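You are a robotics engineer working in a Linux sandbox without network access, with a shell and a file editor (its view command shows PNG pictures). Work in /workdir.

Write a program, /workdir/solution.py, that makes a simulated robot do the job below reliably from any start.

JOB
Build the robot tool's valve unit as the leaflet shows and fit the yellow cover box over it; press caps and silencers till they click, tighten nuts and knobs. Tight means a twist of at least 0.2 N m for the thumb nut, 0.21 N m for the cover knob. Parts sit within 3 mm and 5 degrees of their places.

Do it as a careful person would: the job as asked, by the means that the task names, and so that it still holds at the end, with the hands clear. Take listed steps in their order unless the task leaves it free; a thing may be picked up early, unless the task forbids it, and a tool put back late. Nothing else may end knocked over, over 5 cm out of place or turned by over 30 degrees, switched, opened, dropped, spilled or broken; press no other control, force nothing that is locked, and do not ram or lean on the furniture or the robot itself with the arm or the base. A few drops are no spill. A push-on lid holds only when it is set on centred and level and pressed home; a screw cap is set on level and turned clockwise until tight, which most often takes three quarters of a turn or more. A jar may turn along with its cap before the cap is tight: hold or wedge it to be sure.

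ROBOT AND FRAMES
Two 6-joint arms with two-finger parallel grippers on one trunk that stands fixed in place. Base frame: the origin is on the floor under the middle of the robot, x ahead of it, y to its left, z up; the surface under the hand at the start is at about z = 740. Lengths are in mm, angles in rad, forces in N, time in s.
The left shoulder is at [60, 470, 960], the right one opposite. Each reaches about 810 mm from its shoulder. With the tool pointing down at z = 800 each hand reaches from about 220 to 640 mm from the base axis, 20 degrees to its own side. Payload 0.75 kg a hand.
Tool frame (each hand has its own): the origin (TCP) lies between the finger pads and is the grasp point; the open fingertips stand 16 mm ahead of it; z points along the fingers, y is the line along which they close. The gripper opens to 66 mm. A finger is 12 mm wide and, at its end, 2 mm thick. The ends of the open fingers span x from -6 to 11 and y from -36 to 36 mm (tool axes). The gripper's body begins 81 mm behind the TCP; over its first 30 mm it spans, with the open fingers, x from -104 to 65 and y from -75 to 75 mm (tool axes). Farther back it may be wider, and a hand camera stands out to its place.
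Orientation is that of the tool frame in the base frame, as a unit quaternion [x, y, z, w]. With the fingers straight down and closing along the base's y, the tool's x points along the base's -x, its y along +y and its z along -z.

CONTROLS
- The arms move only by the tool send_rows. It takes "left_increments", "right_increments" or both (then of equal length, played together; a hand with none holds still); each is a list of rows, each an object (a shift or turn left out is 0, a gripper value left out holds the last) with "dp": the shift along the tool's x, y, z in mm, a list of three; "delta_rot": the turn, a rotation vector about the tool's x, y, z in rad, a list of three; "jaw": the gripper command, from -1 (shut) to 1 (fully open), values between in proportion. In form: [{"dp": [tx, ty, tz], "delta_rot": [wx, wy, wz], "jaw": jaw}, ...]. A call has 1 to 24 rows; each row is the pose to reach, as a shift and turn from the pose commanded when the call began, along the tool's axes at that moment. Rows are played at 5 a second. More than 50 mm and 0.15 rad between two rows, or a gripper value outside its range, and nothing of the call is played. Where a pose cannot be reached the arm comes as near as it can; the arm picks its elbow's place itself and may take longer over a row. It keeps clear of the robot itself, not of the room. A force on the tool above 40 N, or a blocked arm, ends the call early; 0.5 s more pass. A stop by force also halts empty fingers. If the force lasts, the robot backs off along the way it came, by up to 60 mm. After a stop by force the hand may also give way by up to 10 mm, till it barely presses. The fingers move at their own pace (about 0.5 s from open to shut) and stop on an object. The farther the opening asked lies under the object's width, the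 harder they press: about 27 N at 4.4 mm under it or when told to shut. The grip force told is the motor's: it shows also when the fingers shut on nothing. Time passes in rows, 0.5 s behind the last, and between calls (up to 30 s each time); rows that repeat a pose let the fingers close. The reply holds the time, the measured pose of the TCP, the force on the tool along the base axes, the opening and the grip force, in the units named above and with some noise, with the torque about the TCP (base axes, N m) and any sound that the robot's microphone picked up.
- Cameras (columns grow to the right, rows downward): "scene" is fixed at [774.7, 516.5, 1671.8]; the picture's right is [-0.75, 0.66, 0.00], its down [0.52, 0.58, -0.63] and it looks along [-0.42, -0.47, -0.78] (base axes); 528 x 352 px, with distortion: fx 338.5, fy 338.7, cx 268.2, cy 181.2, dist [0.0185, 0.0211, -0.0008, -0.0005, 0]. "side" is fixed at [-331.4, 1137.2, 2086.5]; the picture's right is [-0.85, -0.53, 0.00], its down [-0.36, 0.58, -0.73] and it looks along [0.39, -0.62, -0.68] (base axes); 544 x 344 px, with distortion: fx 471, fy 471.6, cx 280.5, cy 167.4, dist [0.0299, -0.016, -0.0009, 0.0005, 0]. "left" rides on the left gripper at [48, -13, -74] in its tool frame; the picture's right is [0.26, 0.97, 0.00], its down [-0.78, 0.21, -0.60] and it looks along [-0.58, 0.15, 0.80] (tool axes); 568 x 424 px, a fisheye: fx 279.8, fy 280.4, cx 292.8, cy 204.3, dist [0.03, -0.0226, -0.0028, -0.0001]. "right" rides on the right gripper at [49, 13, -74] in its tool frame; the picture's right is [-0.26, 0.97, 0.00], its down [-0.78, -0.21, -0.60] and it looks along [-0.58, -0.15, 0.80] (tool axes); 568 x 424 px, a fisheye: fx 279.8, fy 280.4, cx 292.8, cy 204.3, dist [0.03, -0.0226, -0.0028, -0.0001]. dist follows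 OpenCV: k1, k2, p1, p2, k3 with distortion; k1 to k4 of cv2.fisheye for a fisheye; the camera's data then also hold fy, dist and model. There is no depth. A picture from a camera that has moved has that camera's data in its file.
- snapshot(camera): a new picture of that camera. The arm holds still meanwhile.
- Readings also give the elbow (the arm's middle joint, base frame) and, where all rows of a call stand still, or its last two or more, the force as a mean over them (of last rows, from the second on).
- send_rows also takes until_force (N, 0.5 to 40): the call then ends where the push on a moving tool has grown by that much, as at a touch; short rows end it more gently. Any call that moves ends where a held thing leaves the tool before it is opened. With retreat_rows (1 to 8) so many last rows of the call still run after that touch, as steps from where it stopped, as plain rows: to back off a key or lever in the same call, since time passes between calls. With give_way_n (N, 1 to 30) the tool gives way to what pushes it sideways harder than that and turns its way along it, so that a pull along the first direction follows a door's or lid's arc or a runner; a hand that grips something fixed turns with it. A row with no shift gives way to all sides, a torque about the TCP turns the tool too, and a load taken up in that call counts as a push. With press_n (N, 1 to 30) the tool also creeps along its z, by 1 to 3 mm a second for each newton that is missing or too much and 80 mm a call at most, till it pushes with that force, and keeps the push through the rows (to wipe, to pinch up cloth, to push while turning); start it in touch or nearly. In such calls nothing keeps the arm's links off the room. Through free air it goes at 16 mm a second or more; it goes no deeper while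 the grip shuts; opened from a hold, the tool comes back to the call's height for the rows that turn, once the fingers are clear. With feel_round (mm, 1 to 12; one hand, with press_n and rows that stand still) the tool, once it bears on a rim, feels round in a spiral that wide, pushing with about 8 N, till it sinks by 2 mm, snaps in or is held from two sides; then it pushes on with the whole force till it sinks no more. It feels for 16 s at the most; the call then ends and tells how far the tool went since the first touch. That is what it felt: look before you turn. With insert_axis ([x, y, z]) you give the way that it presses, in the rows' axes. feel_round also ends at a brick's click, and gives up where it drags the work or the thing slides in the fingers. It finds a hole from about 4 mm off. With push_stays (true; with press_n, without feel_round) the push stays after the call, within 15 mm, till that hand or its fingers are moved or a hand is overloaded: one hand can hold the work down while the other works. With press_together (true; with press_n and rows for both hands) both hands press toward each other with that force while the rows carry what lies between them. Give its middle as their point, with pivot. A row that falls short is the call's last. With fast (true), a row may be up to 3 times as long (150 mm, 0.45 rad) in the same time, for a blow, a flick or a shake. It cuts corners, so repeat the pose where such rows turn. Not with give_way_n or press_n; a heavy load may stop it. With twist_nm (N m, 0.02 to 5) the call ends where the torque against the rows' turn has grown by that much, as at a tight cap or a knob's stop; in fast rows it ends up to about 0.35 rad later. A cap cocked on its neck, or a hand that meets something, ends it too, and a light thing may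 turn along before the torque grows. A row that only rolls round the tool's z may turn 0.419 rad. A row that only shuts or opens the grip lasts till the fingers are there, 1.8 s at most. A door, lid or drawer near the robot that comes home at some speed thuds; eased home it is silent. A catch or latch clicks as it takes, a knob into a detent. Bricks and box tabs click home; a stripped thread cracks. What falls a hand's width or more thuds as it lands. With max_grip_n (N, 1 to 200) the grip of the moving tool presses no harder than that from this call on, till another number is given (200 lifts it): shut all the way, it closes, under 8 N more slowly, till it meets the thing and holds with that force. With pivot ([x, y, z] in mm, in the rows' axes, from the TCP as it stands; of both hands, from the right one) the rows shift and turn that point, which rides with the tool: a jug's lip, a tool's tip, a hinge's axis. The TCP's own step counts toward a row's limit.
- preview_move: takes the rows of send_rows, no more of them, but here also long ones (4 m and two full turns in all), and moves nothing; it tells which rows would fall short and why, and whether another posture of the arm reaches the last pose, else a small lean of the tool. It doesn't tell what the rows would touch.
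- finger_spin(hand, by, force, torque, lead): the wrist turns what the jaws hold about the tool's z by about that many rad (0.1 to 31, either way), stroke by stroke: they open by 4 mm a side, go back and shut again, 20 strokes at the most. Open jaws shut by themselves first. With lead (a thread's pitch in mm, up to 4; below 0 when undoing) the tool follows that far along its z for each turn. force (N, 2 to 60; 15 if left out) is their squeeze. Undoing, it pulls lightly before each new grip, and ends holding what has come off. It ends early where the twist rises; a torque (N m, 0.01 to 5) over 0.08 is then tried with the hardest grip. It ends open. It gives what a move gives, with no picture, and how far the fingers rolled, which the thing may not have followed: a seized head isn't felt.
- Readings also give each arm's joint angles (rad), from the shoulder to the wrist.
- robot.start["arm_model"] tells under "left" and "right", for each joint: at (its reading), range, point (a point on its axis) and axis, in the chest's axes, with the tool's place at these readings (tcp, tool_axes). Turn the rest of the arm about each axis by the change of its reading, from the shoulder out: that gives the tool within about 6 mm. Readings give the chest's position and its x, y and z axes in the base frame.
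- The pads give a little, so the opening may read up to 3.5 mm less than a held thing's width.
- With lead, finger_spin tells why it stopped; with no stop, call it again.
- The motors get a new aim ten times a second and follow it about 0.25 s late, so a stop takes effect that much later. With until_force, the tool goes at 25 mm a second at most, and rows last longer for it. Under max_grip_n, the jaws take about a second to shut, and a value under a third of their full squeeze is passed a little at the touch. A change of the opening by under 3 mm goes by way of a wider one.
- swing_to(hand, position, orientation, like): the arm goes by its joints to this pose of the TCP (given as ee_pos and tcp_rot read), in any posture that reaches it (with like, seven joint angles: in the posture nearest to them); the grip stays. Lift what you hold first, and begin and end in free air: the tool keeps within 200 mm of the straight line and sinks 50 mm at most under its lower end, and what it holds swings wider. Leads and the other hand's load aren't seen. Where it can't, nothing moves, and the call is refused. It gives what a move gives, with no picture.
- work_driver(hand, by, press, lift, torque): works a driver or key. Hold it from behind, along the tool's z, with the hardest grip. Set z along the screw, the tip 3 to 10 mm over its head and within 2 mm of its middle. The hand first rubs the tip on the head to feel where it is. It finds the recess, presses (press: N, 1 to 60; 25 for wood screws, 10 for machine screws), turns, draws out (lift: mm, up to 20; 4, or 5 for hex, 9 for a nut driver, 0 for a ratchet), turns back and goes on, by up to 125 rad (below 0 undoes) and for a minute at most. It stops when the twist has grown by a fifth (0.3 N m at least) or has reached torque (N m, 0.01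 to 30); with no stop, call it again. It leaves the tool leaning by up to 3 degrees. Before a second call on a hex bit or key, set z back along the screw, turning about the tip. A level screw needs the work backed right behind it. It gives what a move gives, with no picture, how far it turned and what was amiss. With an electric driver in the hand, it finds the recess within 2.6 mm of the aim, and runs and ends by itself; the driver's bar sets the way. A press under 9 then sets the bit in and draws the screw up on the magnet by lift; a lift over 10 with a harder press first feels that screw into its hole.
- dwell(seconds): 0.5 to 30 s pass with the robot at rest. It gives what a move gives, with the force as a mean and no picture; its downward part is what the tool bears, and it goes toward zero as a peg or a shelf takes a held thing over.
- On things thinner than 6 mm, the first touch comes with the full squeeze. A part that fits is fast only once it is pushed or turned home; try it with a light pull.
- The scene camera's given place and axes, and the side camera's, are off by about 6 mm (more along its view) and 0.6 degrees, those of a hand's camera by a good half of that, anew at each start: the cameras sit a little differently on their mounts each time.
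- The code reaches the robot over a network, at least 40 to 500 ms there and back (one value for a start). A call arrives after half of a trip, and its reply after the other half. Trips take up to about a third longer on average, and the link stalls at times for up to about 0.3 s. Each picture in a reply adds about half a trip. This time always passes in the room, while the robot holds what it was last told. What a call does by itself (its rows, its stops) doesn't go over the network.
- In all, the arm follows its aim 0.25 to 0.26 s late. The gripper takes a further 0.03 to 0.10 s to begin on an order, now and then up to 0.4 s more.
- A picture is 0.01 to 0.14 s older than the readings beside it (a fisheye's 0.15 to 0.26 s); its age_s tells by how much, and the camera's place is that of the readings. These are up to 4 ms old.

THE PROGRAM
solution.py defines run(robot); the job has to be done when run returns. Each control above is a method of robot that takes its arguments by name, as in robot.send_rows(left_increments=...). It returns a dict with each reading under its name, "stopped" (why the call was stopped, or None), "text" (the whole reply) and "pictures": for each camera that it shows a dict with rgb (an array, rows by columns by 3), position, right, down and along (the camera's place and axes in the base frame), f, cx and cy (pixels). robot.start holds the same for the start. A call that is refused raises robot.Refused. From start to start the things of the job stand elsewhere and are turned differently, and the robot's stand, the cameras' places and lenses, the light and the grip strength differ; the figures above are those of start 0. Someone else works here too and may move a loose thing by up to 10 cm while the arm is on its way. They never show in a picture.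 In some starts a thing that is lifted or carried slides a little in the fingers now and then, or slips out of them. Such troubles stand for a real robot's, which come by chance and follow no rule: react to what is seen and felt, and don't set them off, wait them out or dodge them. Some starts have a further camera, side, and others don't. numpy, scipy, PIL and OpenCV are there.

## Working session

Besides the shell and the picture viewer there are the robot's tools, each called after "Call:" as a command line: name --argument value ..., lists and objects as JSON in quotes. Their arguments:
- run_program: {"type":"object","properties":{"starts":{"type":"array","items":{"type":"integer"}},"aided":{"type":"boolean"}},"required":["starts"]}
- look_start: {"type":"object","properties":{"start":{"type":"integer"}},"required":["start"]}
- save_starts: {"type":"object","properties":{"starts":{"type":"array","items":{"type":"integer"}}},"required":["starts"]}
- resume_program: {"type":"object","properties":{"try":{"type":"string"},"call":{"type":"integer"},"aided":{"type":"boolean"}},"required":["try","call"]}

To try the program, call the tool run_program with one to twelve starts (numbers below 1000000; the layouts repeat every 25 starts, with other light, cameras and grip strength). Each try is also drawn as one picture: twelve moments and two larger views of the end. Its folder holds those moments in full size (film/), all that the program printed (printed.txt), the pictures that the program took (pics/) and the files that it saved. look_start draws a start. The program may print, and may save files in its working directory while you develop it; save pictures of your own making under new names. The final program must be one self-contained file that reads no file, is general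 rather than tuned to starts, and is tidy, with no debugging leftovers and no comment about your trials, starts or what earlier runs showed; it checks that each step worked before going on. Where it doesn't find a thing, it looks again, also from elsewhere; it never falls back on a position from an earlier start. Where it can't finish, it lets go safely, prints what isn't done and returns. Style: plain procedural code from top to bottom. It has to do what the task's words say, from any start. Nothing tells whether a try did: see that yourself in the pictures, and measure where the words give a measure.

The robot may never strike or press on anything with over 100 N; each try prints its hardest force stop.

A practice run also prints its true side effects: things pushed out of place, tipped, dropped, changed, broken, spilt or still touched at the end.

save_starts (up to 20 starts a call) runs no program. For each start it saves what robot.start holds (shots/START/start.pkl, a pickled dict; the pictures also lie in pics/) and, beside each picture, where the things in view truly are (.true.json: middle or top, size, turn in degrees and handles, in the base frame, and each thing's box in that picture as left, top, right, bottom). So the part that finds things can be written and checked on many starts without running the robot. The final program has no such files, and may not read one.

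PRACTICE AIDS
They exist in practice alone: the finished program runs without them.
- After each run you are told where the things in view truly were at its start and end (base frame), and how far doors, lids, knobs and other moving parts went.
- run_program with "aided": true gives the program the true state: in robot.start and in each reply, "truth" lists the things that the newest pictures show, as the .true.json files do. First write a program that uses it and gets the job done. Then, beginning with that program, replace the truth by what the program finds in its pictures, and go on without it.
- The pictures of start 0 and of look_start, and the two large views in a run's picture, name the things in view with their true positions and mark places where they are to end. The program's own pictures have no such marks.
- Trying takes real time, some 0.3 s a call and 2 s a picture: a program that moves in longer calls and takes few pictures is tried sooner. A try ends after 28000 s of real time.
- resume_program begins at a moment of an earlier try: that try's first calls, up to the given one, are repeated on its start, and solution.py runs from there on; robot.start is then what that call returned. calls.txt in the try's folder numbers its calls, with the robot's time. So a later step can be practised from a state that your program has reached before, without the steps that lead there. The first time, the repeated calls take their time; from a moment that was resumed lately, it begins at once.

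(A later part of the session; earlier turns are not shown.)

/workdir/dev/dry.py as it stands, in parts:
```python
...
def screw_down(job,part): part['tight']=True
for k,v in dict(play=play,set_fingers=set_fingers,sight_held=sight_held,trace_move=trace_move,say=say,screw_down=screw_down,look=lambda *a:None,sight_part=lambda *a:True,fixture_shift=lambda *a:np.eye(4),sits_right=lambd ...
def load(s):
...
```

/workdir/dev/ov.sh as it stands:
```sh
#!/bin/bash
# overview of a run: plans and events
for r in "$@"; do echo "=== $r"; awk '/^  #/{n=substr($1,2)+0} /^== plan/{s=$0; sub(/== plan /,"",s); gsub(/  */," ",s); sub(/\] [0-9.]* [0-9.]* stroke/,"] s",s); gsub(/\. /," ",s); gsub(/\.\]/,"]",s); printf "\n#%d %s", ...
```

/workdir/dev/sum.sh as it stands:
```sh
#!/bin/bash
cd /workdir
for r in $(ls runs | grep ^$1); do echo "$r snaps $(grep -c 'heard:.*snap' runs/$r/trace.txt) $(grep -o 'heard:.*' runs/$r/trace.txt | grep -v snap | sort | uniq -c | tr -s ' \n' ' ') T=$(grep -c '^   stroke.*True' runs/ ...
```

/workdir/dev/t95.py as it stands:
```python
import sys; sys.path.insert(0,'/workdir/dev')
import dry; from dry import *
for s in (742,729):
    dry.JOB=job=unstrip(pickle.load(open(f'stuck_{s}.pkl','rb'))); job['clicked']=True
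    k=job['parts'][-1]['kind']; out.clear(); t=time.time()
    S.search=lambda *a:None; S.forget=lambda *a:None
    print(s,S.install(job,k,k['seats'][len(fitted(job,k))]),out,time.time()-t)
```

```bash
cd /workdir && sed -i 's/push_in=lambda \*a:True/push_in=lambda j,*a:j.update(clicked=True) or True/' dev/dry.py && python dev/t95.py && (KIND=l N=3 python dev/mc.py 0 1 2 3 4 5 6 7 8 9 10 11 > tmp/mc1.txt &  KIND=l N=3 python dev/mc.py 12 13 14 15 17 18 19 20 21 22 23 24 > tmp/mc2.txt; wait); cat tmp/mc1.txt tmp/mc2.txt
```

```text
742 True ['| alve l0>0@230,-9(6.6)', '| ncerL l5>5@350,200(13.9)', '| ncerL l45>50(7.7)'] 4.285812139511108
729 True ['| alveL l50>50@269,120(28.6)', '| alveL l0>0@280,160(15.5)', '| alveL l40>50@249,-140(10.0)', '| alve r0>0(2.1)'] 6.386913299560547
1 silencer [546.   7. 759.] [-0.  0. -1.] blocked
2 clamp bar [194. 341. 744.] [0. 0. 1.] blocked
3 silencer [615. -45. 749.] [-1.   0.  -0.1] unreachable
3 coil [756. 288. 753.] [-1.  0.  0.] unreachable
4 valve [698. 176. 759.] [ 0.7  0.  -0.7] unreachable
6 clamp bar [211. 311. 744.] [0. 0. 1.] blocked
8 valve [633. -86. 759.] [ 0.7  0.  -0.7] blocked
9 silencer [678.  61. 749.] [-1.   0.  -0.1] unreachable
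9 coil [603.  12. 753.] [-1.  0.  0.] blocked
10 clamp bar [214. 294. 744.] [0. 0. 1.] blocked
11 clamp bar [211.  61. 744.] [0. 0. 1.] blocked
silencer [72  5  3]
valve [108   3   2]
blanking block [36  0  0]
clamp bar [35  4  4]
coil [108   2   2]
12 blanking block [627.  17. 751.] [0. 1. 0.] blocked
12 blanking block [644. -18. 766.] [-0.7  0.   0.7] unreachable
12 clamp bar [187. 292. 744.] [0. 0. 1.] blocked
15 clamp bar [204. 211. 744.] [0. 0. 1.] blocked
15 coil [742. 168. 753.] [-1.  0.  0.] unreachable
15 coil [730. 212. 753.] [-1.  0.  0.] unreachable
17 clamp bar [218. 194. 744.] [0. 0. 1.] blocked
17 coil [778. 226. 753.] [-1.  0.  0.] unreachable
18 silencer [326. 231. 749.] [-1.   0.  -0.1] blocked
20 clamp bar [216. 249. 744.] [0. 0. 1.] blocked
21 silencer [ 642. -115.  749.] [-1.   0.  -0.1] unreachable
24 silencer [622.  12. 749.] [-1.   0.  -0.1] unreachable
24 silencer [665.  -6. 759.] [-0.  0. -1.] unreachable
silencer [72  4  4]
valve [108   0   0]
blanking block [36  2  2]
clamp bar [33  4  4]
coil [108   3   3]
```

```bash
cd /workdir && (python dev/dry.py 0 1 2 3 4 5 6 7 8 9 10 11 > tmp/d1.txt &  python dev/dry.py 12 13 14 15 17 18 19 20 21 22 23 24 > tmp/d2.txt; wait); cat tmp/d1.txt tmp/d2.txt | grep -c . ; cat tmp/d1.txt tmp/d2.txt | grep -E "FAIL|NOROUTE|OOR|Error" | cut -c1-600
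```

```text
24
```

Call:
run_program --starts '[742,729,750,751,752,753,754,755,756,757,758,767]'

```text
start 742: the program ran to its end; ended at 1996 s after 923 calls; force stops 0; side effects: none; picture: runs/039_start742/film.png
truly, at the start (base frame, mm): air valve middle [416.0, 409.0, 774.0], turned 61.0 degrees; solenoid coil middle [354.0, 504.0, 752.0], turned 12.0 degrees; air valve middle [632.0, 259.0, 774.0], turned 16.0 degrees; solenoid coil middle [745.0, 239.0, 752.0], turned 118.0 degrees; air valve middle [475.0, 176.0, 751.0], turned -134.0 degrees; solenoid coil middle [421.0, 255.0, 752.0], turned -162.0 degrees; blanking block middle [276.0, 56.0, 758.0], turned -77.0 degrees; clamp bar middle [254.0, 257.0, 756.0], turned -72.0 degrees; yellow cover middle [419.0, -424.0, 815.0], turned 55.0 degrees; coil cap middle [351.0, 296.0, 746.0], turned 154.0 degrees; coil cap middle [635.0, 452.0, 746.0], turned -147.0 degrees; coil cap middle [601.0, 171.0, 746.0], turned 48.0 degrees; thumb nut middle [612.0, -136.0, 747.0], turned 39.0 degrees; exhaust silencer middle [480.0, 422.0, 764.0], turned -17.0 degrees; cover knob middle [383.0, -170.0, 749.0], turned -108.0 degrees; thumb nut middle [593.0, -14.0, 747.0], turned 105.0 degrees
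truly, at the end (base frame, mm): air valve middle [432.0, 48.0, 814.0], turned -90.0 degrees; solenoid coil middle [445.0, 16.0, 828.0], turned -102.0 degrees; air valve middle [432.0, 16.0, 814.0], turned -90.0 degrees; solenoid coil middle [445.0, -48.0, 828.0], turned 58.0 degrees; air valve middle [432.0, -48.0, 814.0], turned -90.0 degrees; solenoid coil middle [445.0, 48.0, 828.0], turned 174.0 degrees; blanking block middle [432.0, -16.0, 798.0], turned 90.0 degrees; clamp bar middle [416.0, 1.0, 820.0], turned 90.0 degrees; yellow cover middle [447.0, -2.0, 827.0], turned -90.0 degrees; coil cap middle [445.0, -48.0, 846.0], turned 169.0 degrees; coil cap middle [445.0, 48.0, 846.0], turned 168.0 degrees; coil cap middle [445.0, 16.0, 846.0], turned 18.0 degrees; thumb nut middle [416.0, 76.0, 831.0], turned 55.0 degrees; exhaust silencer middle [483.0, -32.0, 797.0], turned 128.0 degrees; cover knob middle [475.0, -95.0, 869.0], turned -20.0 degrees; thumb nut middle [416.0, -76.0, 831.0], turned 138.0 degrees
The valve unit is built and covered.

start 729: the program ran to its end; ended at 1862 s after 854 calls; force stops 0; side effects: none; picture: runs/039_start729/film.png
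truly, at the start (base frame, mm): air valve middle [311.0, 398.0, 774.0], turned 161.0 degrees; solenoid coil middle [277.0, 258.0, 752.0], turned 85.0 degrees; air valve middle [725.0, 194.0, 774.0], turned -23.0 degrees; solenoid coil middle [406.0, 504.0, 752.0], turned -8.0 degrees; air valve middle [584.0, 44.0, 751.0], turned 17.0 degrees; solenoid coil middle [600.0, 135.0, 752.0], turned -61.0 degrees; blanking block middle [329.0, 218.0, 758.0], turned -153.0 degrees; clamp bar middle [398.0, 293.0, 756.0], turned -88.0 degrees; yellow cover middle [403.0, -350.0, 815.0], turned 4.0 degrees; coil cap middle [447.0, 170.0, 746.0], turned 157.0 degrees; coil cap middle [291.0, 56.0, 746.0], turned 118.0 degrees; coil cap middle [290.0, -28.0, 746.0], turned -130.0 degrees; thumb nut middle [239.0, -6.0, 747.0], turned 90.0 degrees; exhaust silencer middle [607.0, 253.0, 759.0], turned 179.0 degrees; cover knob middle [446.0, -210.0, 749.0], turned -15.0 degrees; thumb nut middle [614.0, -75.0, 747.0], turned 97.0 degrees
truly, at the end (base frame, mm): air valve middle [432.0, 48.0, 814.0], turned -90.0 degrees; solenoid coil middle [445.0, 16.0, 828.0], turned 99.0 degrees; air valve middle [432.0, -48.0, 814.0], turned -90.0 degrees; air valve middle [432.0, 16.0, 814.0], turned -90.0 degrees; solenoid coil middle [446.0, -48.0, 828.0], turned -84.0 degrees; blanking block middle [432.0, -16.0, 798.0], turned -90.0 degrees; clamp bar middle [416.0, -1.0, 820.0], turned 89.0 degrees; yellow cover middle [445.0, -1.0, 827.0], turned -90.0 degrees; coil cap middle [445.0, 48.0, 846.0], turned 157.0 degrees; coil cap middle [445.0, 16.0, 846.0], turned 118.0 degrees; coil cap middle [445.0, -48.0, 846.0], turned -145.0 degrees; thumb nut middle [416.0, 76.0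, 831.0], turned -35.0 degrees; exhaust silencer middle [483.0, 32.0, 797.0], turned -166.0 degrees; cover knob middle [475.0, 95.0, 869.0], turned 71.0 degrees; thumb nut middle [416.0, -76.0, 831.0], turned 155.0 degrees; exhaust silencer middle [483.0, -32.0, 797.0], turned 154.0 degrees
The valve unit is built and covered.

start 750: the program ran to its end; ended at 1754 s after 769 calls; force stops 0; side effects: none; picture: runs/039_start750/film.png
truly, at the start (base frame, mm): air valve middle [545.0, -11.0, 774.0], turned -130.0 degrees; solenoid coil middle [209.0, 3.0, 752.0], turned 105.0 degrees; air valve middle [367.0, 374.0, 774.0], turned -144.0 degrees; solenoid coil middle [223.0, 234.0, 752.0], turned -164.0 degrees; air valve middle [613.0, 276.0, 774.0], turned 99.0 degrees; solenoid coil middle [343.0, 482.0, 752.0], turned -179.0 degrees; blanking block middle [569.0, 144.0, 758.0], turned 178.0 degrees; clamp bar middle [283.0, 192.0, 756.0], turned -97.0 degrees; yellow cover middle [327.0, -505.0, 815.0], turned -174.0 degrees; coil cap middle [366.0, 122.0, 746.0], turned 164.0 degrees; coil cap middle [220.0, -119.0, 746.0], turned -138.0 degrees; coil cap middle [217.0, -56.0, 746.0], turned -119.0 degrees; thumb nut middle [264.0, 43.0, 747.0], turned 176.0 degrees; exhaust silencer middle [312.0, 346.0, 759.0], turned 125.0 degrees; cover knob middle [510.0, -334.0, 749.0], turned 81.0 degrees; thumb nut middle [426.0, -303.0, 747.0], turned -157.0 degrees
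truly, at the end (base frame, mm): air valve middle [382.0, -35.0, 814.0], turned -90.0 degrees; air valve middle [382.0, -2.0, 814.0], turned -90.0 degrees; air valve middle [382.0, -98.0, 814.0], turned -90.0 degrees; solenoid coil middle [395.0, -3.0, 828.0], turned 121.0 degrees; blanking block middle [382.0, -66.0, 798.0], turned 89.0 degrees; clamp bar middle [366.0, -49.0, 820.0], turned 90.0 degrees; yellow cover middle [394.0, -52.0, 827.0], turned -90.0 degrees; coil cap middle [395.0, -2.0, 846.0], turned 149.0 degrees; thumb nut middle [366.0, 26.0, 831.0], turned -145.0 degrees; exhaust silencer middle [433.0, -82.0, 797.0], turned 51.0 degrees; cover knob middle [425.0, 45.0, 869.0], turned 75.0 degrees; thumb nut middle [366.0, -126.0, 831.0], turned -69.0 degrees; exhaust silencer middle [433.0, -18.0, 797.0], turned -76.0 degrees; cover knob middle [425.0, -145.0, 869.0], turned -28.0 degrees; bar rest middle [283.0, 192.0, 746.0], turned -97.0 degrees; white parts board middle [475.0, 250.0, 748.0], turned -90.0 degrees
The valve unit is built and covered.

start 751: the program ran to its end; ended at 1703 s after 828 calls; force stops 0; side effects: none; picture: runs/039_start751/film.png
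truly, at the start (base frame, mm): air valve middle [416.0, 479.0, 774.0], turned -70.0 degrees; solenoid coil middle [627.0, 370.0, 752.0], turned -122.0 degrees; air valve middle [408.0, 415.0, 774.0], turned -93.0 degrees; solenoid coil middle [453.0, 351.0, 752.0], turned 12.0 degrees; air valve middle [633.0, 502.0, 774.0], turned 5.0 degrees; solenoid coil middle [610.0, 235.0, 752.0], turned -13.0 degrees; blanking block middle [624.0, 141.0, 758.0], turned -58.0 degrees; clamp bar middle [305.0, 309.0, 756.0], turned -118.0 degrees; yellow cover middle [531.0, -329.0, 815.0], turned -58.0 degrees; coil cap middle [286.0, 157.0, 746.0], turned 48.0 degrees; coil cap middle [416.0, 587.0, 746.0], turned -135.0 degrees; coil cap middle [350.0, 427.0, 746.0], turned 148.0 degrees; thumb nut middle [287.0, -44.0, 747.0], turned -35.0 degrees; exhaust silencer middle [566.0, 6.0, 759.0], turned 102.0 degrees; cover knob middle [439.0, -78.0, 749.0], turned -157.0 degrees; thumb nut middle [273.0, 56.0, 747.0], turned -72.0 degrees
truly, at the end (base frame, mm): air valve middle [432.0, 148.0, 814.0], turned -90.0 degrees; solenoid coil middle [445.0, 116.0, 828.0], turned 175.0 degrees; air valve middle [432.0, 116.0, 814.0], turned -90.0 degrees; solenoid coil middle [446.0, 148.0, 828.0], turned -20.0 degrees; air valve middle [432.0, 52.0, 814.0], turned -90.0 degrees; solenoid coil middle [445.0, 52.0, 828.0], turned 35.0 degrees; blanking block middle [432.0, 84.0, 798.0], turned -90.0 degrees; clamp bar middle [417.0, 99.0, 820.0], turned 90.0 degrees; yellow cover middle [444.0, 100.0, 827.0], turned -90.0 degrees; coil cap middle [445.0, 116.0, 846.0], turned 63.0 degrees; coil cap middle [445.0, 148.0, 846.0], turned 164.0 degrees; coil cap middle [445.0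, 52.0, 846.0], turned 109.0 degrees; thumb nut middle [416.0, 24.0, 831.0], turned 26.0 degrees; exhaust silencer middle [483.0, 68.0, 797.0], turned 146.0 degrees; cover knob middle [475.0, 195.0, 869.0], turned 38.0 degrees; thumb nut middle [416.0, 176.0, 831.0], turned 39.0 degrees
The valve unit is built and covered.

start 752: the program ran to its end; ended at 1418 s after 721 calls; force stops 0; side effects: none; picture: runs/039_start752/film.png
truly, at the start (base frame, mm): air valve middle [504.0, 524.0, 774.0], turned 139.0 degrees; solenoid coil middle [674.0, 413.0, 752.0], turned -154.0 degrees; air valve middle [585.0, 309.0, 774.0], turned -48.0 degrees; solenoid coil middle [353.0, 312.0, 752.0], turned -48.0 degrees; air valve middle [581.0, 118.0, 774.0], turned -173.0 degrees; solenoid coil middle [680.0, 324.0, 752.0], turned 166.0 degrees; blanking block middle [414.0, 249.0, 758.0], turned -13.0 degrees; clamp bar middle [240.0, 310.0, 756.0], turned -90.0 degrees; yellow cover middle [376.0, -347.0, 815.0], turned 148.0 degrees; coil cap middle [572.0, 202.0, 746.0], turned -73.0 degrees; coil cap middle [291.0, 389.0, 746.0], turned 144.0 degrees; coil cap middle [224.0, 181.0, 746.0], turned -161.0 degrees; thumb nut middle [525.0, 74.0, 747.0], turned -132.0 degrees; exhaust silencer middle [524.0, -4.0, 759.0], turned -179.0 degrees; cover knob middle [228.0, -56.0, 749.0], turned 20.0 degrees; thumb nut middle [205.0, -161.0, 747.0], turned -166.0 degrees
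truly, at the end (base frame, mm): air valve middle [382.0, 66.0, 814.0], turned -90.0 degrees; solenoid coil middle [395.0, 66.0, 828.0], turned 130.0 degrees; air valve middle [382.0, 98.0, 814.0], turned -90.0 degrees; solenoid coil middle [395.0, 99.0, 828.0], turned -66.0 degrees; air valve middle [382.0, 2.0, 814.0], turned -89.0 degrees; solenoid coil middle [395.0, 2.0, 828.0], turned -164.0 degrees; blanking block middle [382.0, 34.0, 798.0], turned -90.0 degrees; clamp bar middle [365.0, 51.0, 820.0], turned 90.0 degrees; yellow cover middle [395.0, 50.0, 827.0], turned -90.0 degrees; coil cap middle [395.0, 66.0, 846.0], turned -103.0 degrees; coil cap middle [395.0, 98.0, 846.0], turned 114.0 degrees; coil cap middle [395.0, 2.0, 846.0], turned -25.0 degrees; thumb nut middle [366.0, 126.0, 831.0], turned -163.0 degrees; exhaust silencer middle [433.0, 18.0, 797.0], turned -179.0 degrees; cover knob middle [425.0, 145.0, 869.0], turned -63.0 degrees; thumb nut middle [366.0, -26.0, 831.0], turned 130.0 degrees
The valve unit is built and covered.

start 753: the program ran to its end; ended at 1613 s after 824 calls; force stops 0; side effects: none; picture: runs/039_start753/film.png
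truly, at the start (base frame, mm): air valve middle [433.0, 296.0, 760.0], turned -169.0 degrees; solenoid coil middle [758.0, 259.0, 752.0], turned 19.0 degrees; air valve middle [619.0, 220.0, 751.0], turned -69.0 degrees; solenoid coil middle [406.0, 268.0, 752.0], turned 13.0 degrees; air valve middle [301.0, 433.0, 774.0], turned 130.0 degrees; solenoid coil middle [584.0, 40.0, 752.0], turned 64.0 degrees; blanking block middle [425.0, 191.0, 758.0], turned -30.0 degrees; clamp bar middle [335.0, 287.0, 756.0], turned -81.0 degrees; yellow cover middle [407.0, -297.0, 815.0], turned 176.0 degrees; coil cap middle [427.0, 395.0, 746.0], turned 16.0 degrees; coil cap middle [243.0, 313.0, 746.0], turned -106.0 degrees; coil cap middle [259.0, 13.0, 746.0], turned -99.0 degrees; thumb nut middle [252.0, -116.0, 747.0], turned 107.0 degrees; exhaust silencer middle [614.0, -48.0, 759.0], turned -122.0 degrees; cover knob middle [512.0, -176.0, 749.0], turned -58.0 degrees; thumb nut middle [618.0, -97.0, 747.0], turned 88.0 degrees
truly, at the end (base frame, mm): air valve middle [432.0, 16.0, 814.0], turned -90.0 degrees; solenoid coil middle [445.0, -48.0, 828.0], turned -51.0 degrees; air valve middle [432.0, -48.0, 814.0], turned -90.0 degrees; solenoid coil middle [445.0, 48.0, 828.0], turned -3.0 degrees; air valve middle [432.0, 48.0, 814.0], turned -90.0 degrees; solenoid coil middle [445.0, 16.0, 828.0], turned 37.0 degrees; blanking block middle [432.0, -16.0, 798.0], turned -90.0 degrees; clamp bar middle [417.0, 0.0, 820.0], turned 90.0 degrees; yellow cover middle [445.0, -1.0, 827.0], turned -90.0 degrees; coil cap middle [445.0, 48.0, 846.0], turned -15.0 degrees; coil cap middle [445.0, -48.0, 846.0], turned 43.0 degrees; coil cap middle [445.0,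 16.0, 846.0], turned -9.0 degrees; thumb nut middle [416.0, 76.0, 831.0], turned -144.0 degrees; exhaust silencer middle [483.0, -32.0, 797.0], turned -152.0 degrees; cover knob middle [475.0, 95.0, 869.0], turned -13.0 degrees; thumb nut middle [416.0, -76.0, 831.0], turned 29.0 degrees
The valve unit is built and covered.

start 754: the program ran to its end; ended at 1960 s after 897 calls; force stops 1, the hardest at 40 N; side effects: none; picture: runs/039_start754/film.png
truly, at the start (base frame, mm): air valve middle [311.0, 398.0, 774.0], turned 161.0 degrees; solenoid coil middle [277.0, 258.0, 752.0], turned 85.0 degrees; air valve middle [725.0, 194.0, 774.0], turned -23.0 degrees; solenoid coil middle [406.0, 504.0, 752.0], turned -8.0 degrees; air valve middle [584.0, 44.0, 751.0], turned 17.0 degrees; solenoid coil middle [600.0, 135.0, 752.0], turned -61.0 degrees; blanking block middle [329.0, 218.0, 758.0], turned -153.0 degrees; clamp bar middle [398.0, 293.0, 756.0], turned -88.0 degrees; yellow cover middle [403.0, -350.0, 815.0], turned 4.0 degrees; coil cap middle [447.0, 170.0, 746.0], turned 157.0 degrees; coil cap middle [291.0, 56.0, 746.0], turned 118.0 degrees; coil cap middle [290.0, -28.0, 746.0], turned -130.0 degrees; thumb nut middle [239.0, -6.0, 747.0], turned 90.0 degrees; exhaust silencer middle [607.0, 253.0, 759.0], turned 179.0 degrees; cover knob middle [446.0, -210.0, 749.0], turned -15.0 degrees; thumb nut middle [614.0, -75.0, 747.0], turned 97.0 degrees
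truly, at the end (base frame, mm): air valve middle [432.0, 48.0, 814.0], turned -90.0 degrees; solenoid coil middle [445.0, 15.0, 828.0], turned 100.0 degrees; air valve middle [432.0, -48.0, 814.0], turned -91.0 degrees; solenoid coil middle [445.0, 48.0, 828.0], turned -54.0 degrees; air valve middle [432.0, 16.0, 814.0], turned -90.0 degrees; solenoid coil middle [445.0, -49.0, 828.0], turned -84.0 degrees; blanking block middle [432.0, -16.0, 798.0], turned -90.0 degrees; clamp bar middle [416.0, 0.0, 820.0], turned 90.0 degrees; yellow cover middle [444.0, -2.0, 827.0], turned -90.0 degrees; coil cap middle [445.0, 48.0, 846.0], turned 157.0 degrees; coil cap middle [445.0, 16.0, 846.0], turned 118.0 degrees; coil cap middle [445.0, -48.0, 846.0], turned -145.0 degrees; thumb nut middle [416.0, 76.0, 831.0], turned -48.0 degrees; exhaust silencer middle [483.0, 32.0, 797.0], turned -166.0 degrees; cover knob middle [475.0, 95.0, 869.0], turned 30.0 degrees; thumb nut middle [416.0, -76.0, 831.0], turned 116.0 degrees
The valve unit is built and covered.

start 755: the program ran to its end; ended at 1577 s after 772 calls; force stops 0; side effects: none; picture: runs/039_start755/film.png
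truly, at the start (base frame, mm): air valve middle [330.0, 505.0, 774.0], turned -131.0 degrees; solenoid coil middle [405.0, 397.0, 752.0], turned 154.0 degrees; air valve middle [685.0, 436.0, 774.0], turned -157.0 degrees; solenoid coil middle [345.0, 238.0, 752.0], turned -77.0 degrees; air valve middle [625.0, 371.0, 774.0], turned 17.0 degrees; solenoid coil middle [331.0, 387.0, 752.0], turned -92.0 degrees; blanking block middle [588.0, 167.0, 758.0], turned -44.0 degrees; clamp bar middle [277.0, 318.0, 756.0], turned -85.0 degrees; yellow cover middle [520.0, -325.0, 815.0], turned -147.0 degrees; coil cap middle [402.0, 323.0, 746.0], turned -30.0 degrees; coil cap middle [243.0, 455.0, 746.0], turned -171.0 degrees; coil cap middle [572.0, -71.0, 746.0], turned -12.0 degrees; thumb nut middle [274.0, 85.0, 747.0], turned -67.0 degrees; exhaust silencer middle [341.0, 313.0, 759.0], turned -56.0 degrees; cover knob middle [599.0, -19.0, 749.0], turned 12.0 degrees; thumb nut middle [365.0, -144.0, 747.0], turned -47.0 degrees
truly, at the end (base frame, mm): air valve middle [432.0, 66.0, 814.0], turned -90.0 degrees; solenoid coil middle [445.0, 98.0, 828.0], turned 124.0 degrees; air valve middle [432.0, 2.0, 814.0], turned -89.0 degrees; solenoid coil middle [446.0, 2.0, 828.0], turned -81.0 degrees; air valve middle [432.0, 98.0, 814.0], turned -90.0 degrees; solenoid coil middle [445.0, 66.0, 828.0], turned -135.0 degrees; blanking block middle [432.0, 34.0, 798.0], turned -90.0 degrees; clamp bar middle [416.0, 51.0, 820.0], turned 90.0 degrees; yellow cover middle [444.0, 50.0, 827.0], turned -90.0 degrees; coil cap middle [445.0, 98.0, 846.0], turned -45.0 degrees; coil cap middle [445.0, 66.0, 846.0], turned 55.0 degrees; coil cap middle [445.0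, 2.0, 846.0], turned -12.0 degrees; thumb nut middle [416.0, 126.0, 831.0], turned -38.0 degrees; exhaust silencer middle [483.0, 82.0, 797.0], turned -85.0 degrees; cover knob middle [475.0, 145.0, 869.0], turned -9.0 degrees; thumb nut middle [416.0, -26.0, 831.0], turned 3.0 degrees
The valve unit is built and covered.

start 756: the program ran to its end; ended at 1768 s after 958 calls; force stops 0; side effects: none; picture: runs/039_start756/film.png
truly, at the start (base frame, mm): air valve middle [628.0, 277.0, 774.0], turned -44.0 degrees; solenoid coil middle [431.0, 493.0, 752.0], turned -3.0 degrees; air valve middle [339.0, 526.0, 774.0], turned 122.0 degrees; solenoid coil middle [397.0, 293.0, 752.0], turned -112.0 degrees; air valve middle [380.0, 380.0, 774.0], turned 40.0 degrees; solenoid coil middle [271.0, 37.0, 752.0], turned -118.0 degrees; blanking block middle [685.0, 486.0, 758.0], turned 21.0 degrees; clamp bar middle [257.0, 338.0, 756.0], turned -78.0 degrees; yellow cover middle [467.0, -334.0, 815.0], turned -35.0 degrees; coil cap middle [317.0, 363.0, 746.0], turned -83.0 degrees; coil cap middle [443.0, -67.0, 746.0], turned -34.0 degrees; coil cap middle [228.0, 137.0, 746.0], turned 29.0 degrees; thumb nut middle [343.0, -86.0, 747.0], turned 75.0 degrees; exhaust silencer middle [609.0, 357.0, 759.0], turned -46.0 degrees; cover knob middle [264.0, -31.0, 749.0], turned 16.0 degrees; thumb nut middle [584.0, 164.0, 747.0], turned -175.0 degrees
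truly, at the end (base frame, mm): air valve middle [432.0, 52.0, 814.0], turned -90.0 degrees; solenoid coil middle [445.0, 116.0, 828.0], turned -63.0 degrees; air valve middle [432.0, 116.0, 814.0], turned -90.0 degrees; solenoid coil middle [445.0, 148.0, 828.0], turned -112.0 degrees; air valve middle [432.0, 148.0, 814.0], turned -90.0 degrees; solenoid coil middle [445.0, 52.0, 828.0], turned -25.0 degrees; blanking block middle [432.0, 84.0, 798.0], turned -90.0 degrees; clamp bar middle [416.0, 101.0, 820.0], turned 90.0 degrees; yellow cover middle [444.0, 102.0, 827.0], turned -90.0 degrees; coil cap middle [445.0, 148.0, 846.0], turned -100.0 degrees; coil cap middle [445.0, 116.0, 846.0], turned 148.0 degrees; thumb nut middle [416.0, 24.0, 831.0], turned 157.0 degrees; exhaust silencer middle [483.0, 132.0, 797.0], turned -76.0 degrees; cover knob middle [475.0, 195.0, 869.0], turned 8.0 degrees; thumb nut middle [416.0, 176.0, 831.0], turned 111.0 degrees; exhaust silencer middle [483.0, 68.0, 797.0], turned -15.0 degrees
The valve unit is built and covered.

start 757: the program ran to its end; ended at 1582 s after 799 calls; force stops 0; side effects: none; picture: runs/039_start757/film.png
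truly, at the start (base frame, mm): air valve middle [407.0, 348.0, 774.0], turned 102.0 degrees; solenoid coil middle [581.0, 140.0, 752.0], turned -65.0 degrees; air valve middle [350.0, 231.0, 774.0], turned -118.0 degrees; solenoid coil middle [582.0, 69.0, 752.0], turned -68.0 degrees; air valve middle [532.0, -111.0, 774.0], turned -158.0 degrees; solenoid coil middle [617.0, 197.0, 752.0], turned -161.0 degrees; blanking block middle [526.0, -230.0, 758.0], turned -105.0 degrees; clamp bar middle [249.0, 142.0, 756.0], turned -57.0 degrees; yellow cover middle [498.0, -534.0, 815.0], turned -95.0 degrees; coil cap middle [588.0, 255.0, 746.0], turned -80.0 degrees; coil cap middle [345.0, 393.0, 746.0], turned -108.0 degrees; coil cap middle [240.0, -235.0, 746.0], turned 166.0 degrees; thumb nut middle [367.0, -383.0, 747.0], turned 162.0 degrees; exhaust silencer middle [528.0, -15.0, 759.0], turned -16.0 degrees; cover knob middle [360.0, -330.0, 749.0], turned 11.0 degrees; thumb nut middle [428.0, -342.0, 747.0], turned -57.0 degrees
truly, at the end (base frame, mm): air valve middle [382.0, -199.0, 814.0], turned -90.0 degrees; solenoid coil middle [395.0, -102.0, 828.0], turned -78.0 degrees; air valve middle [382.0, -134.0, 814.0], turned -90.0 degrees; solenoid coil middle [395.0, -199.0, 828.0], turned -142.0 degrees; air valve middle [382.0, -102.0, 814.0], turned -90.0 degrees; solenoid coil middle [396.0, -134.0, 828.0], turned 145.0 degrees; blanking block middle [382.0, -166.0, 798.0], turned -89.0 degrees; clamp bar middle [366.0, -149.0, 820.0], turned -90.0 degrees; yellow cover middle [396.0, -150.0, 827.0], turned -90.0 degrees; coil cap middle [395.0, -134.0, 846.0], turned -95.0 degrees; coil cap middle [395.0, -198.0, 846.0], turned -167.0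 degrees; coil cap middle [395.0, -102.0, 846.0], turned -178.0 degrees; thumb nut middle [366.0, -74.0, 831.0], turned -61.0 degrees; exhaust silencer middle [433.0, -182.0, 797.0], turned -46.0 degrees; cover knob middle [425.0, -55.0, 869.0], turned -174.0 degrees; exhaust silencer middle [433.0, -118.0, 797.0], turned -40.0 degrees
The valve unit is built and covered.

start 758: the program ran to its end; ended at 2279 s after 1149 calls; force stops 1, the hardest at 40 N; side effects: none; picture: runs/039_start758/film.png
truly, at the start (base frame, mm): air valve middle [419.0, 134.0, 774.0], turned 121.0 degrees; solenoid coil middle [288.0, 248.0, 752.0], turned -69.0 degrees; air valve middle [617.0, -63.0, 774.0], turned 84.0 degrees; solenoid coil middle [610.0, 94.0, 752.0], turned -95.0 degrees; air valve middle [734.0, 311.0, 774.0], turned 15.0 degrees; solenoid coil middle [302.0, 309.0, 752.0], turned -35.0 degrees; blanking block middle [362.0, 253.0, 758.0], turned 117.0 degrees; clamp bar middle [292.0, 122.0, 756.0], turned -108.0 degrees; yellow cover middle [525.0, -433.0, 815.0], turned -165.0 degrees; coil cap middle [636.0, 166.0, 746.0], turned 123.0 degrees; coil cap middle [447.0, 363.0, 746.0], turned 118.0 degrees; coil cap middle [358.0, 135.0, 746.0], turned 54.0 degrees; thumb nut middle [270.0, -166.0, 747.0], turned 56.0 degrees; exhaust silencer middle [431.0, 207.0, 759.0], turned 141.0 degrees; cover knob middle [611.0, 4.0, 749.0], turned -126.0 degrees; thumb nut middle [556.0, -224.0, 747.0], turned 176.0 degrees
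truly, at the end (base frame, mm): air valve middle [432.0, -2.0, 814.0], turned -89.0 degrees; solenoid coil middle [445.0, -2.0, 828.0], turned -38.0 degrees; air valve middle [432.0, -98.0, 814.0], turned -90.0 degrees; solenoid coil middle [271.0, -197.0, 752.0], turned 82.0 degrees; air valve middle [432.0, -34.0, 814.0], turned -91.0 degrees; solenoid coil middle [444.0, -35.0, 828.0], turned -35.0 degrees; blanking block middle [432.0, -66.0, 798.0], turned -90.0 degrees; clamp bar middle [423.0, -50.0, 821.0], turned -84.0 degrees; yellow cover middle [525.0, -433.0, 815.0], turned -165.0 degrees; coil cap middle [636.0, 166.0, 746.0], turned 123.0 degrees; coil cap middle [447.0, 363.0, 746.0], turned 118.0 degrees; coil cap middle [358.0, 135.0, 746.0], turned 54.0 degrees; thumb nut middle [416.0, 26.0, 834.0], turned -153.0 degrees; exhaust silencer middle [483.0, -18.0, 797.0], turned 126.0 degrees; cover knob middle [611.0, 4.0, 749.0], turned -126.0 degrees; thumb nut middle [416.0, -126.0, 831.0], turned 176.0 degrees
Not done: coil, cap, cover, knob

start 767: the program ran to its end; ended at 1729 s after 868 calls; force stops 0; side effects: none; picture: runs/039_start767/film.png
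truly, at the start (base frame, mm): air valve middle [416.0, 409.0, 774.0], turned 61.0 degrees; solenoid coil middle [355.0, 504.0, 752.0], turned 12.0 degrees; air valve middle [632.0, 258.0, 774.0], turned 16.0 degrees; solenoid coil middle [745.0, 238.0, 752.0], turned 118.0 degrees; air valve middle [475.0, 176.0, 751.0], turned -134.0 degrees; solenoid coil middle [421.0, 255.0, 752.0], turned -162.0 degrees; blanking block middle [276.0, 56.0, 758.0], turned -77.0 degrees; clamp bar middle [254.0, 257.0, 756.0], turned -72.0 degrees; yellow cover middle [419.0, -424.0, 815.0], turned 55.0 degrees; coil cap middle [351.0, 295.0, 746.0], turned 154.0 degrees; coil cap middle [635.0, 452.0, 746.0], turned -147.0 degrees; coil cap middle [601.0, 171.0, 746.0], turned 48.0 degrees; thumb nut middle [612.0, -137.0, 747.0], turned 39.0 degrees; exhaust silencer middle [480.0, 422.0, 764.0], turned -17.0 degrees; cover knob middle [383.0, -170.0, 749.0], turned -108.0 degrees; thumb nut middle [593.0, -14.0, 747.0], turned 105.0 degrees
truly, at the end (base frame, mm): air valve middle [432.0, 48.0, 814.0], turned -90.0 degrees; solenoid coil middle [444.0, 16.0, 828.0], turned -97.0 degrees; air valve middle [432.0, 16.0, 814.0], turned -90.0 degrees; solenoid coil middle [445.0, -48.0, 828.0], turned 58.0 degrees; air valve middle [432.0, -48.0, 814.0], turned -90.0 degrees; solenoid coil middle [446.0, 47.0, 828.0], turned -176.0 degrees; blanking block middle [432.0, -16.0, 798.0], turned -90.0 degrees; clamp bar middle [416.0, -1.0, 820.0], turned 90.0 degrees; yellow cover middle [444.0, -1.0, 827.0], turned -90.0 degrees; coil cap middle [445.0, -48.0, 846.0], turned 169.0 degrees; coil cap middle [445.0, 48.0, 846.0], turned 164.0 degrees; coil cap middle [445.0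, 16.0, 846.0], turned 16.0 degrees; thumb nut middle [416.0, 76.0, 831.0], turned 156.0 degrees; exhaust silencer middle [483.0, -32.0, 797.0], turned 70.0 degrees; cover knob middle [475.0, -95.0, 869.0], turned 7.0 degrees; thumb nut middle [416.0, -76.0, 831.0], turned 156.0 degrees
The valve unit is built and covered.
```

```bash
cd /workdir && dev/sum.sh 039 | cut -c1-260; grep -n "== plan\|SLIP\|LOST\|set aside" runs/039_start758/trace.txt | cut -c1-160
```

```text
039_start729 snaps 5  T=8  height 0.2 gap 0.3 
#184 clamp bar left cost 3.6 final w 18 tilt 8>8 [404 293 752] [423 1 816] s 0 SLIPPED STOP LOST
#717 knob right cost 5.2 final w 29 tilt 8>8 [ 304 -189 740] [482 -94 860] s 135 LOST
039_start742 snaps 7  2 heard: pop  T=8  height 0.4 gap 1.1 
#142 silencer right cost 1.2 final w 15 tilt 8>8 [290 10 740] [478 -35 778] s 0 LOST
#181 silencer right cost 7.4 final w 15 tilt 45>50 [ 300 -190 750] [478 -35 778] s 0 <snap> <pop>
#201 silencer right cost 2.0 final w 15 tilt 16>16 [478 -35 778] [478 -35 778] s 0 <snap> <pop> <snap>
#272 blanking block right cost 1.1 final w 54 tilt 8>8 [272 54 740] [427 -19 780] s 0 LOST
#578 coil left cost 0.9 final w 26 tilt 8>8 [416 252 740] [440 45 816] s 0 LOST
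039_start750 snaps 5  T=8  height 0.1 gap 0.6 
#398 coil left cost 1.7 final w 26 tilt 16>16 [210 2 740] [396 -35 816] s 0 LOST
039_start751 snaps 5  T=8  height 0.3 gap 0.6 
#453 cap left cost 0.9 final w 18 tilt 0>0 [352 423 740] [448 112 840] s 0 LOST
039_start752 snaps 5  T=8  height 0.3 gap 0.6 
#469 cover right cost 13.8 REGRIP w 11 tilt 0>0 [ 376 -344 740] [ 490 -230 740] s 0 LOST
039_start753 snaps 5  T=8  height 0.8 gap 1.1 
#306 thumb nut right cost 7.2 final w 26 tilt 24>24 [615 -96 740] [412 -75 824] s 210 pull0.3 1.2 1.8 2.3 2.9 3.5 4.1 4.7 5.3 5.6 5.8 6.0 6.2 6.4 6.6 STOP 6.7T 6.8T 5.6 5.8 6.0 6.2 6.4 6.6T 6.8T
039_start754 snaps 5  T=8  height 0.3 gap 0.5 
#46 valve left cost 17.7 REGRIP w 27 tilt 24>24 [569 18 751] [250 -80 751] s 0 LOST
#611 cover right cost 13.5 REGRIP w 11 tilt 0>0 [ 410 -349 740] [ 430 -280 740] s 0 LOST
#664 knob left cost 4.7 final w 29 tilt 8>8 [250 -50 740] [481 96 860] s 150 STOP pull1.4 1.0 1.6 2.1 2.6 3.1 3.6 4.2 4.7 5.2 5.7 6.2 6.8 7.1 7.4 7.6T 7.7T
039_start755 snaps 5  T=8  height 0.1 gap 0.4 
039_start756 snaps 5  T=8  height 0.2 gap 0.8 
#133 blanking block left cost 1.7 final w 54 tilt 16>16 [683 488 740] [433 86 780] s 0 STOP SLIPPED LOST
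#234 thumb nut left cost 3.1 final w 26 tilt 8>8 [584 166 740] [417 178 824] s 285 STOP SLIPPED LOST
039_start757 snaps 5  T=8  height 0.4 gap 0.5 
#588 knob right cost 2.7 final w 29 tilt 0>0 [ 359 -333 740] [425 -57 860] s 315 LOST
039_start758 snaps 2  T=10 
#64 silencer left cost 3.9 final w 15 tilt 35>35 [395 457 740] [482 -83 778] s 0 rub STOP <snap>
039_start767 snaps 5  T=8  height 0.4 gap 0.6 
#76 silencer left cost 2.2 final w 15 tilt 24>24 [476 420 740] [479 -35 778] s 0 SLIPPED STOP LOST
#97 silencer left cost 16.4 REGRIP w 15 tilt 5>5 [450 465 750] [ 240 -100 750] s 0 OOR
#236 clamp bar right cost 3.7 final w 18 tilt 8>8 [412 -4 816] [412 -3 816] s 0 LOST
94:== plan silencer left cost 2.5 final w 15 tilt 24>24 [430. 206. 740.] [482. -19. 778.] 31.0 25.0 stroke 0
121:== plan silencer left cost 3.9 final w 15 tilt 35>35 [395. 457. 740.] [482. -83. 778.] 31.0 25.0 stroke 0
149:== plan knob right cost 18.7 REGRIP w 29 tilt 27>27 [553.   1. 740.] [290. -30. 740.] 45.0 45.0 stroke 0
181:== plan valve left cost 3.3 final w 22 tilt 16>16 [419. 133. 740.] [431.  -3. 780.] 38.0 32.0 stroke 0
215:== plan valve left cost 8.6 final w 54 tilt 35>35 [733. 310. 740.] [431. -35. 780.] 66.0 59.0 stroke 0
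246:== plan valve right cost 10.1 REGRIP w 8.6 tilt 35>35 [617. -64. 740.] [230. -10. 740.] 24.6 24.6 stroke 0
269:== plan valve right cost 1.0 final w 54 tilt 0>0 [230. -10. 740.] [431. -99. 780.] 66.0 64.0 stroke 0
302:== plan blanking block left cost 3.9 final w 54 tilt 24>24 [362. 252. 740.] [431. -67. 780.] 66.0 64.0 stroke 0
332:== plan clamp bar right cost 3.7 final w 18 tilt 16>16 [291. 121. 752.] [415. -51. 816.] 34.0 28.0 stroke 0
366:== plan thumb nut left cost 8.3 final w 26 tilt 35>35 [ 270. -167.  740.] [415.  25. 824.] 42.0 36.0 stroke 135
569:== plan thumb nut right cost 2.5 final w 26 tilt 0>0 [ 555. -225.  740.] [ 415. -127.  824.] 42.0 36.0 stroke 315
750:== plan coil left cost 1.6 final w 26 tilt 16>16 [287. 247. 740.] [444.  -3. 816.] 42.0 36.0 stroke 0
777:== plan coil left cost 2.6 final w 26 tilt 24>24 [301. 308. 740.] [444. -35. 816.] 42.0 36.0 stroke 0
806:== plan coil left cost 4.3 final w 26 tilt 30>30 [610.  93. 740.] [444. -99. 816.] 42.0 36.0 stroke 0
895:   set aside
903:== plan coil right cost 1.0 final w 26 tilt 0>0 [240. -90. 740.] [444. -99. 816.] 42.0 36.0 stroke 0
985:   set aside
993:== plan coil right cost 0.5 final w 26 tilt 0>0 [ 270. -200.  740.] [444. -99. 816.] 42.0 36.0 stroke 0
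1072:   set aside
1080:== plan coil right cost 0.5 final w 26 tilt 0>0 [ 270. -200.  740.] [444. -99. 816.] 42.0 36.0 stroke 0
1157:   set aside
1165:== plan coil right cost 0.5 final w 26 tilt 0>0 [ 310. -240.  740.] [444. -99. 816.] 42.0 36.0 stroke 0
1238:   set aside
1246:== plan coil right cost 0.5 final w 26 tilt 0>0 [ 270. -200.  740.] [444. -99. 816.] 42.0 36.0 stroke 0
1320:   set aside
1328:== plan coil right cost 0.5 final w 26 tilt 0>0 [ 270. -200.  740.] [444. -99. 816.] 42.0 36.0 stroke 0
1406:   set aside
1414:== plan coil right cost 0.5 final w 26 tilt 0>0 [ 270. -200.  740.] [444. -99. 816.] 42.0 36.0 stroke 0
1486:   set aside
1494:== plan coil right cost 0.5 final w 26 tilt 0>0 [ 270. -200.  740.] [444. -99. 816.] 42.0 36.0 stroke 0
1574:   set aside
1582:== plan coil right cost 0.5 final w 26 tilt 0>0 [ 270. -200.  740.] [444. -99. 816.] 42.0 36.0 stroke 0
1657:   set aside
1665:== plan coil right cost 0.5 final w 26 tilt 0>0 [ 270. -200.  740.] [444. -99. 816.] 42.0 36.0 stroke 0
1735:   set aside
1743:== plan coil right cost 0.5 final w 26 tilt 0>0 [ 270. -200.  740.] [444. -99. 816.] 42.0 36.0 stroke 0
1814:   set aside
```

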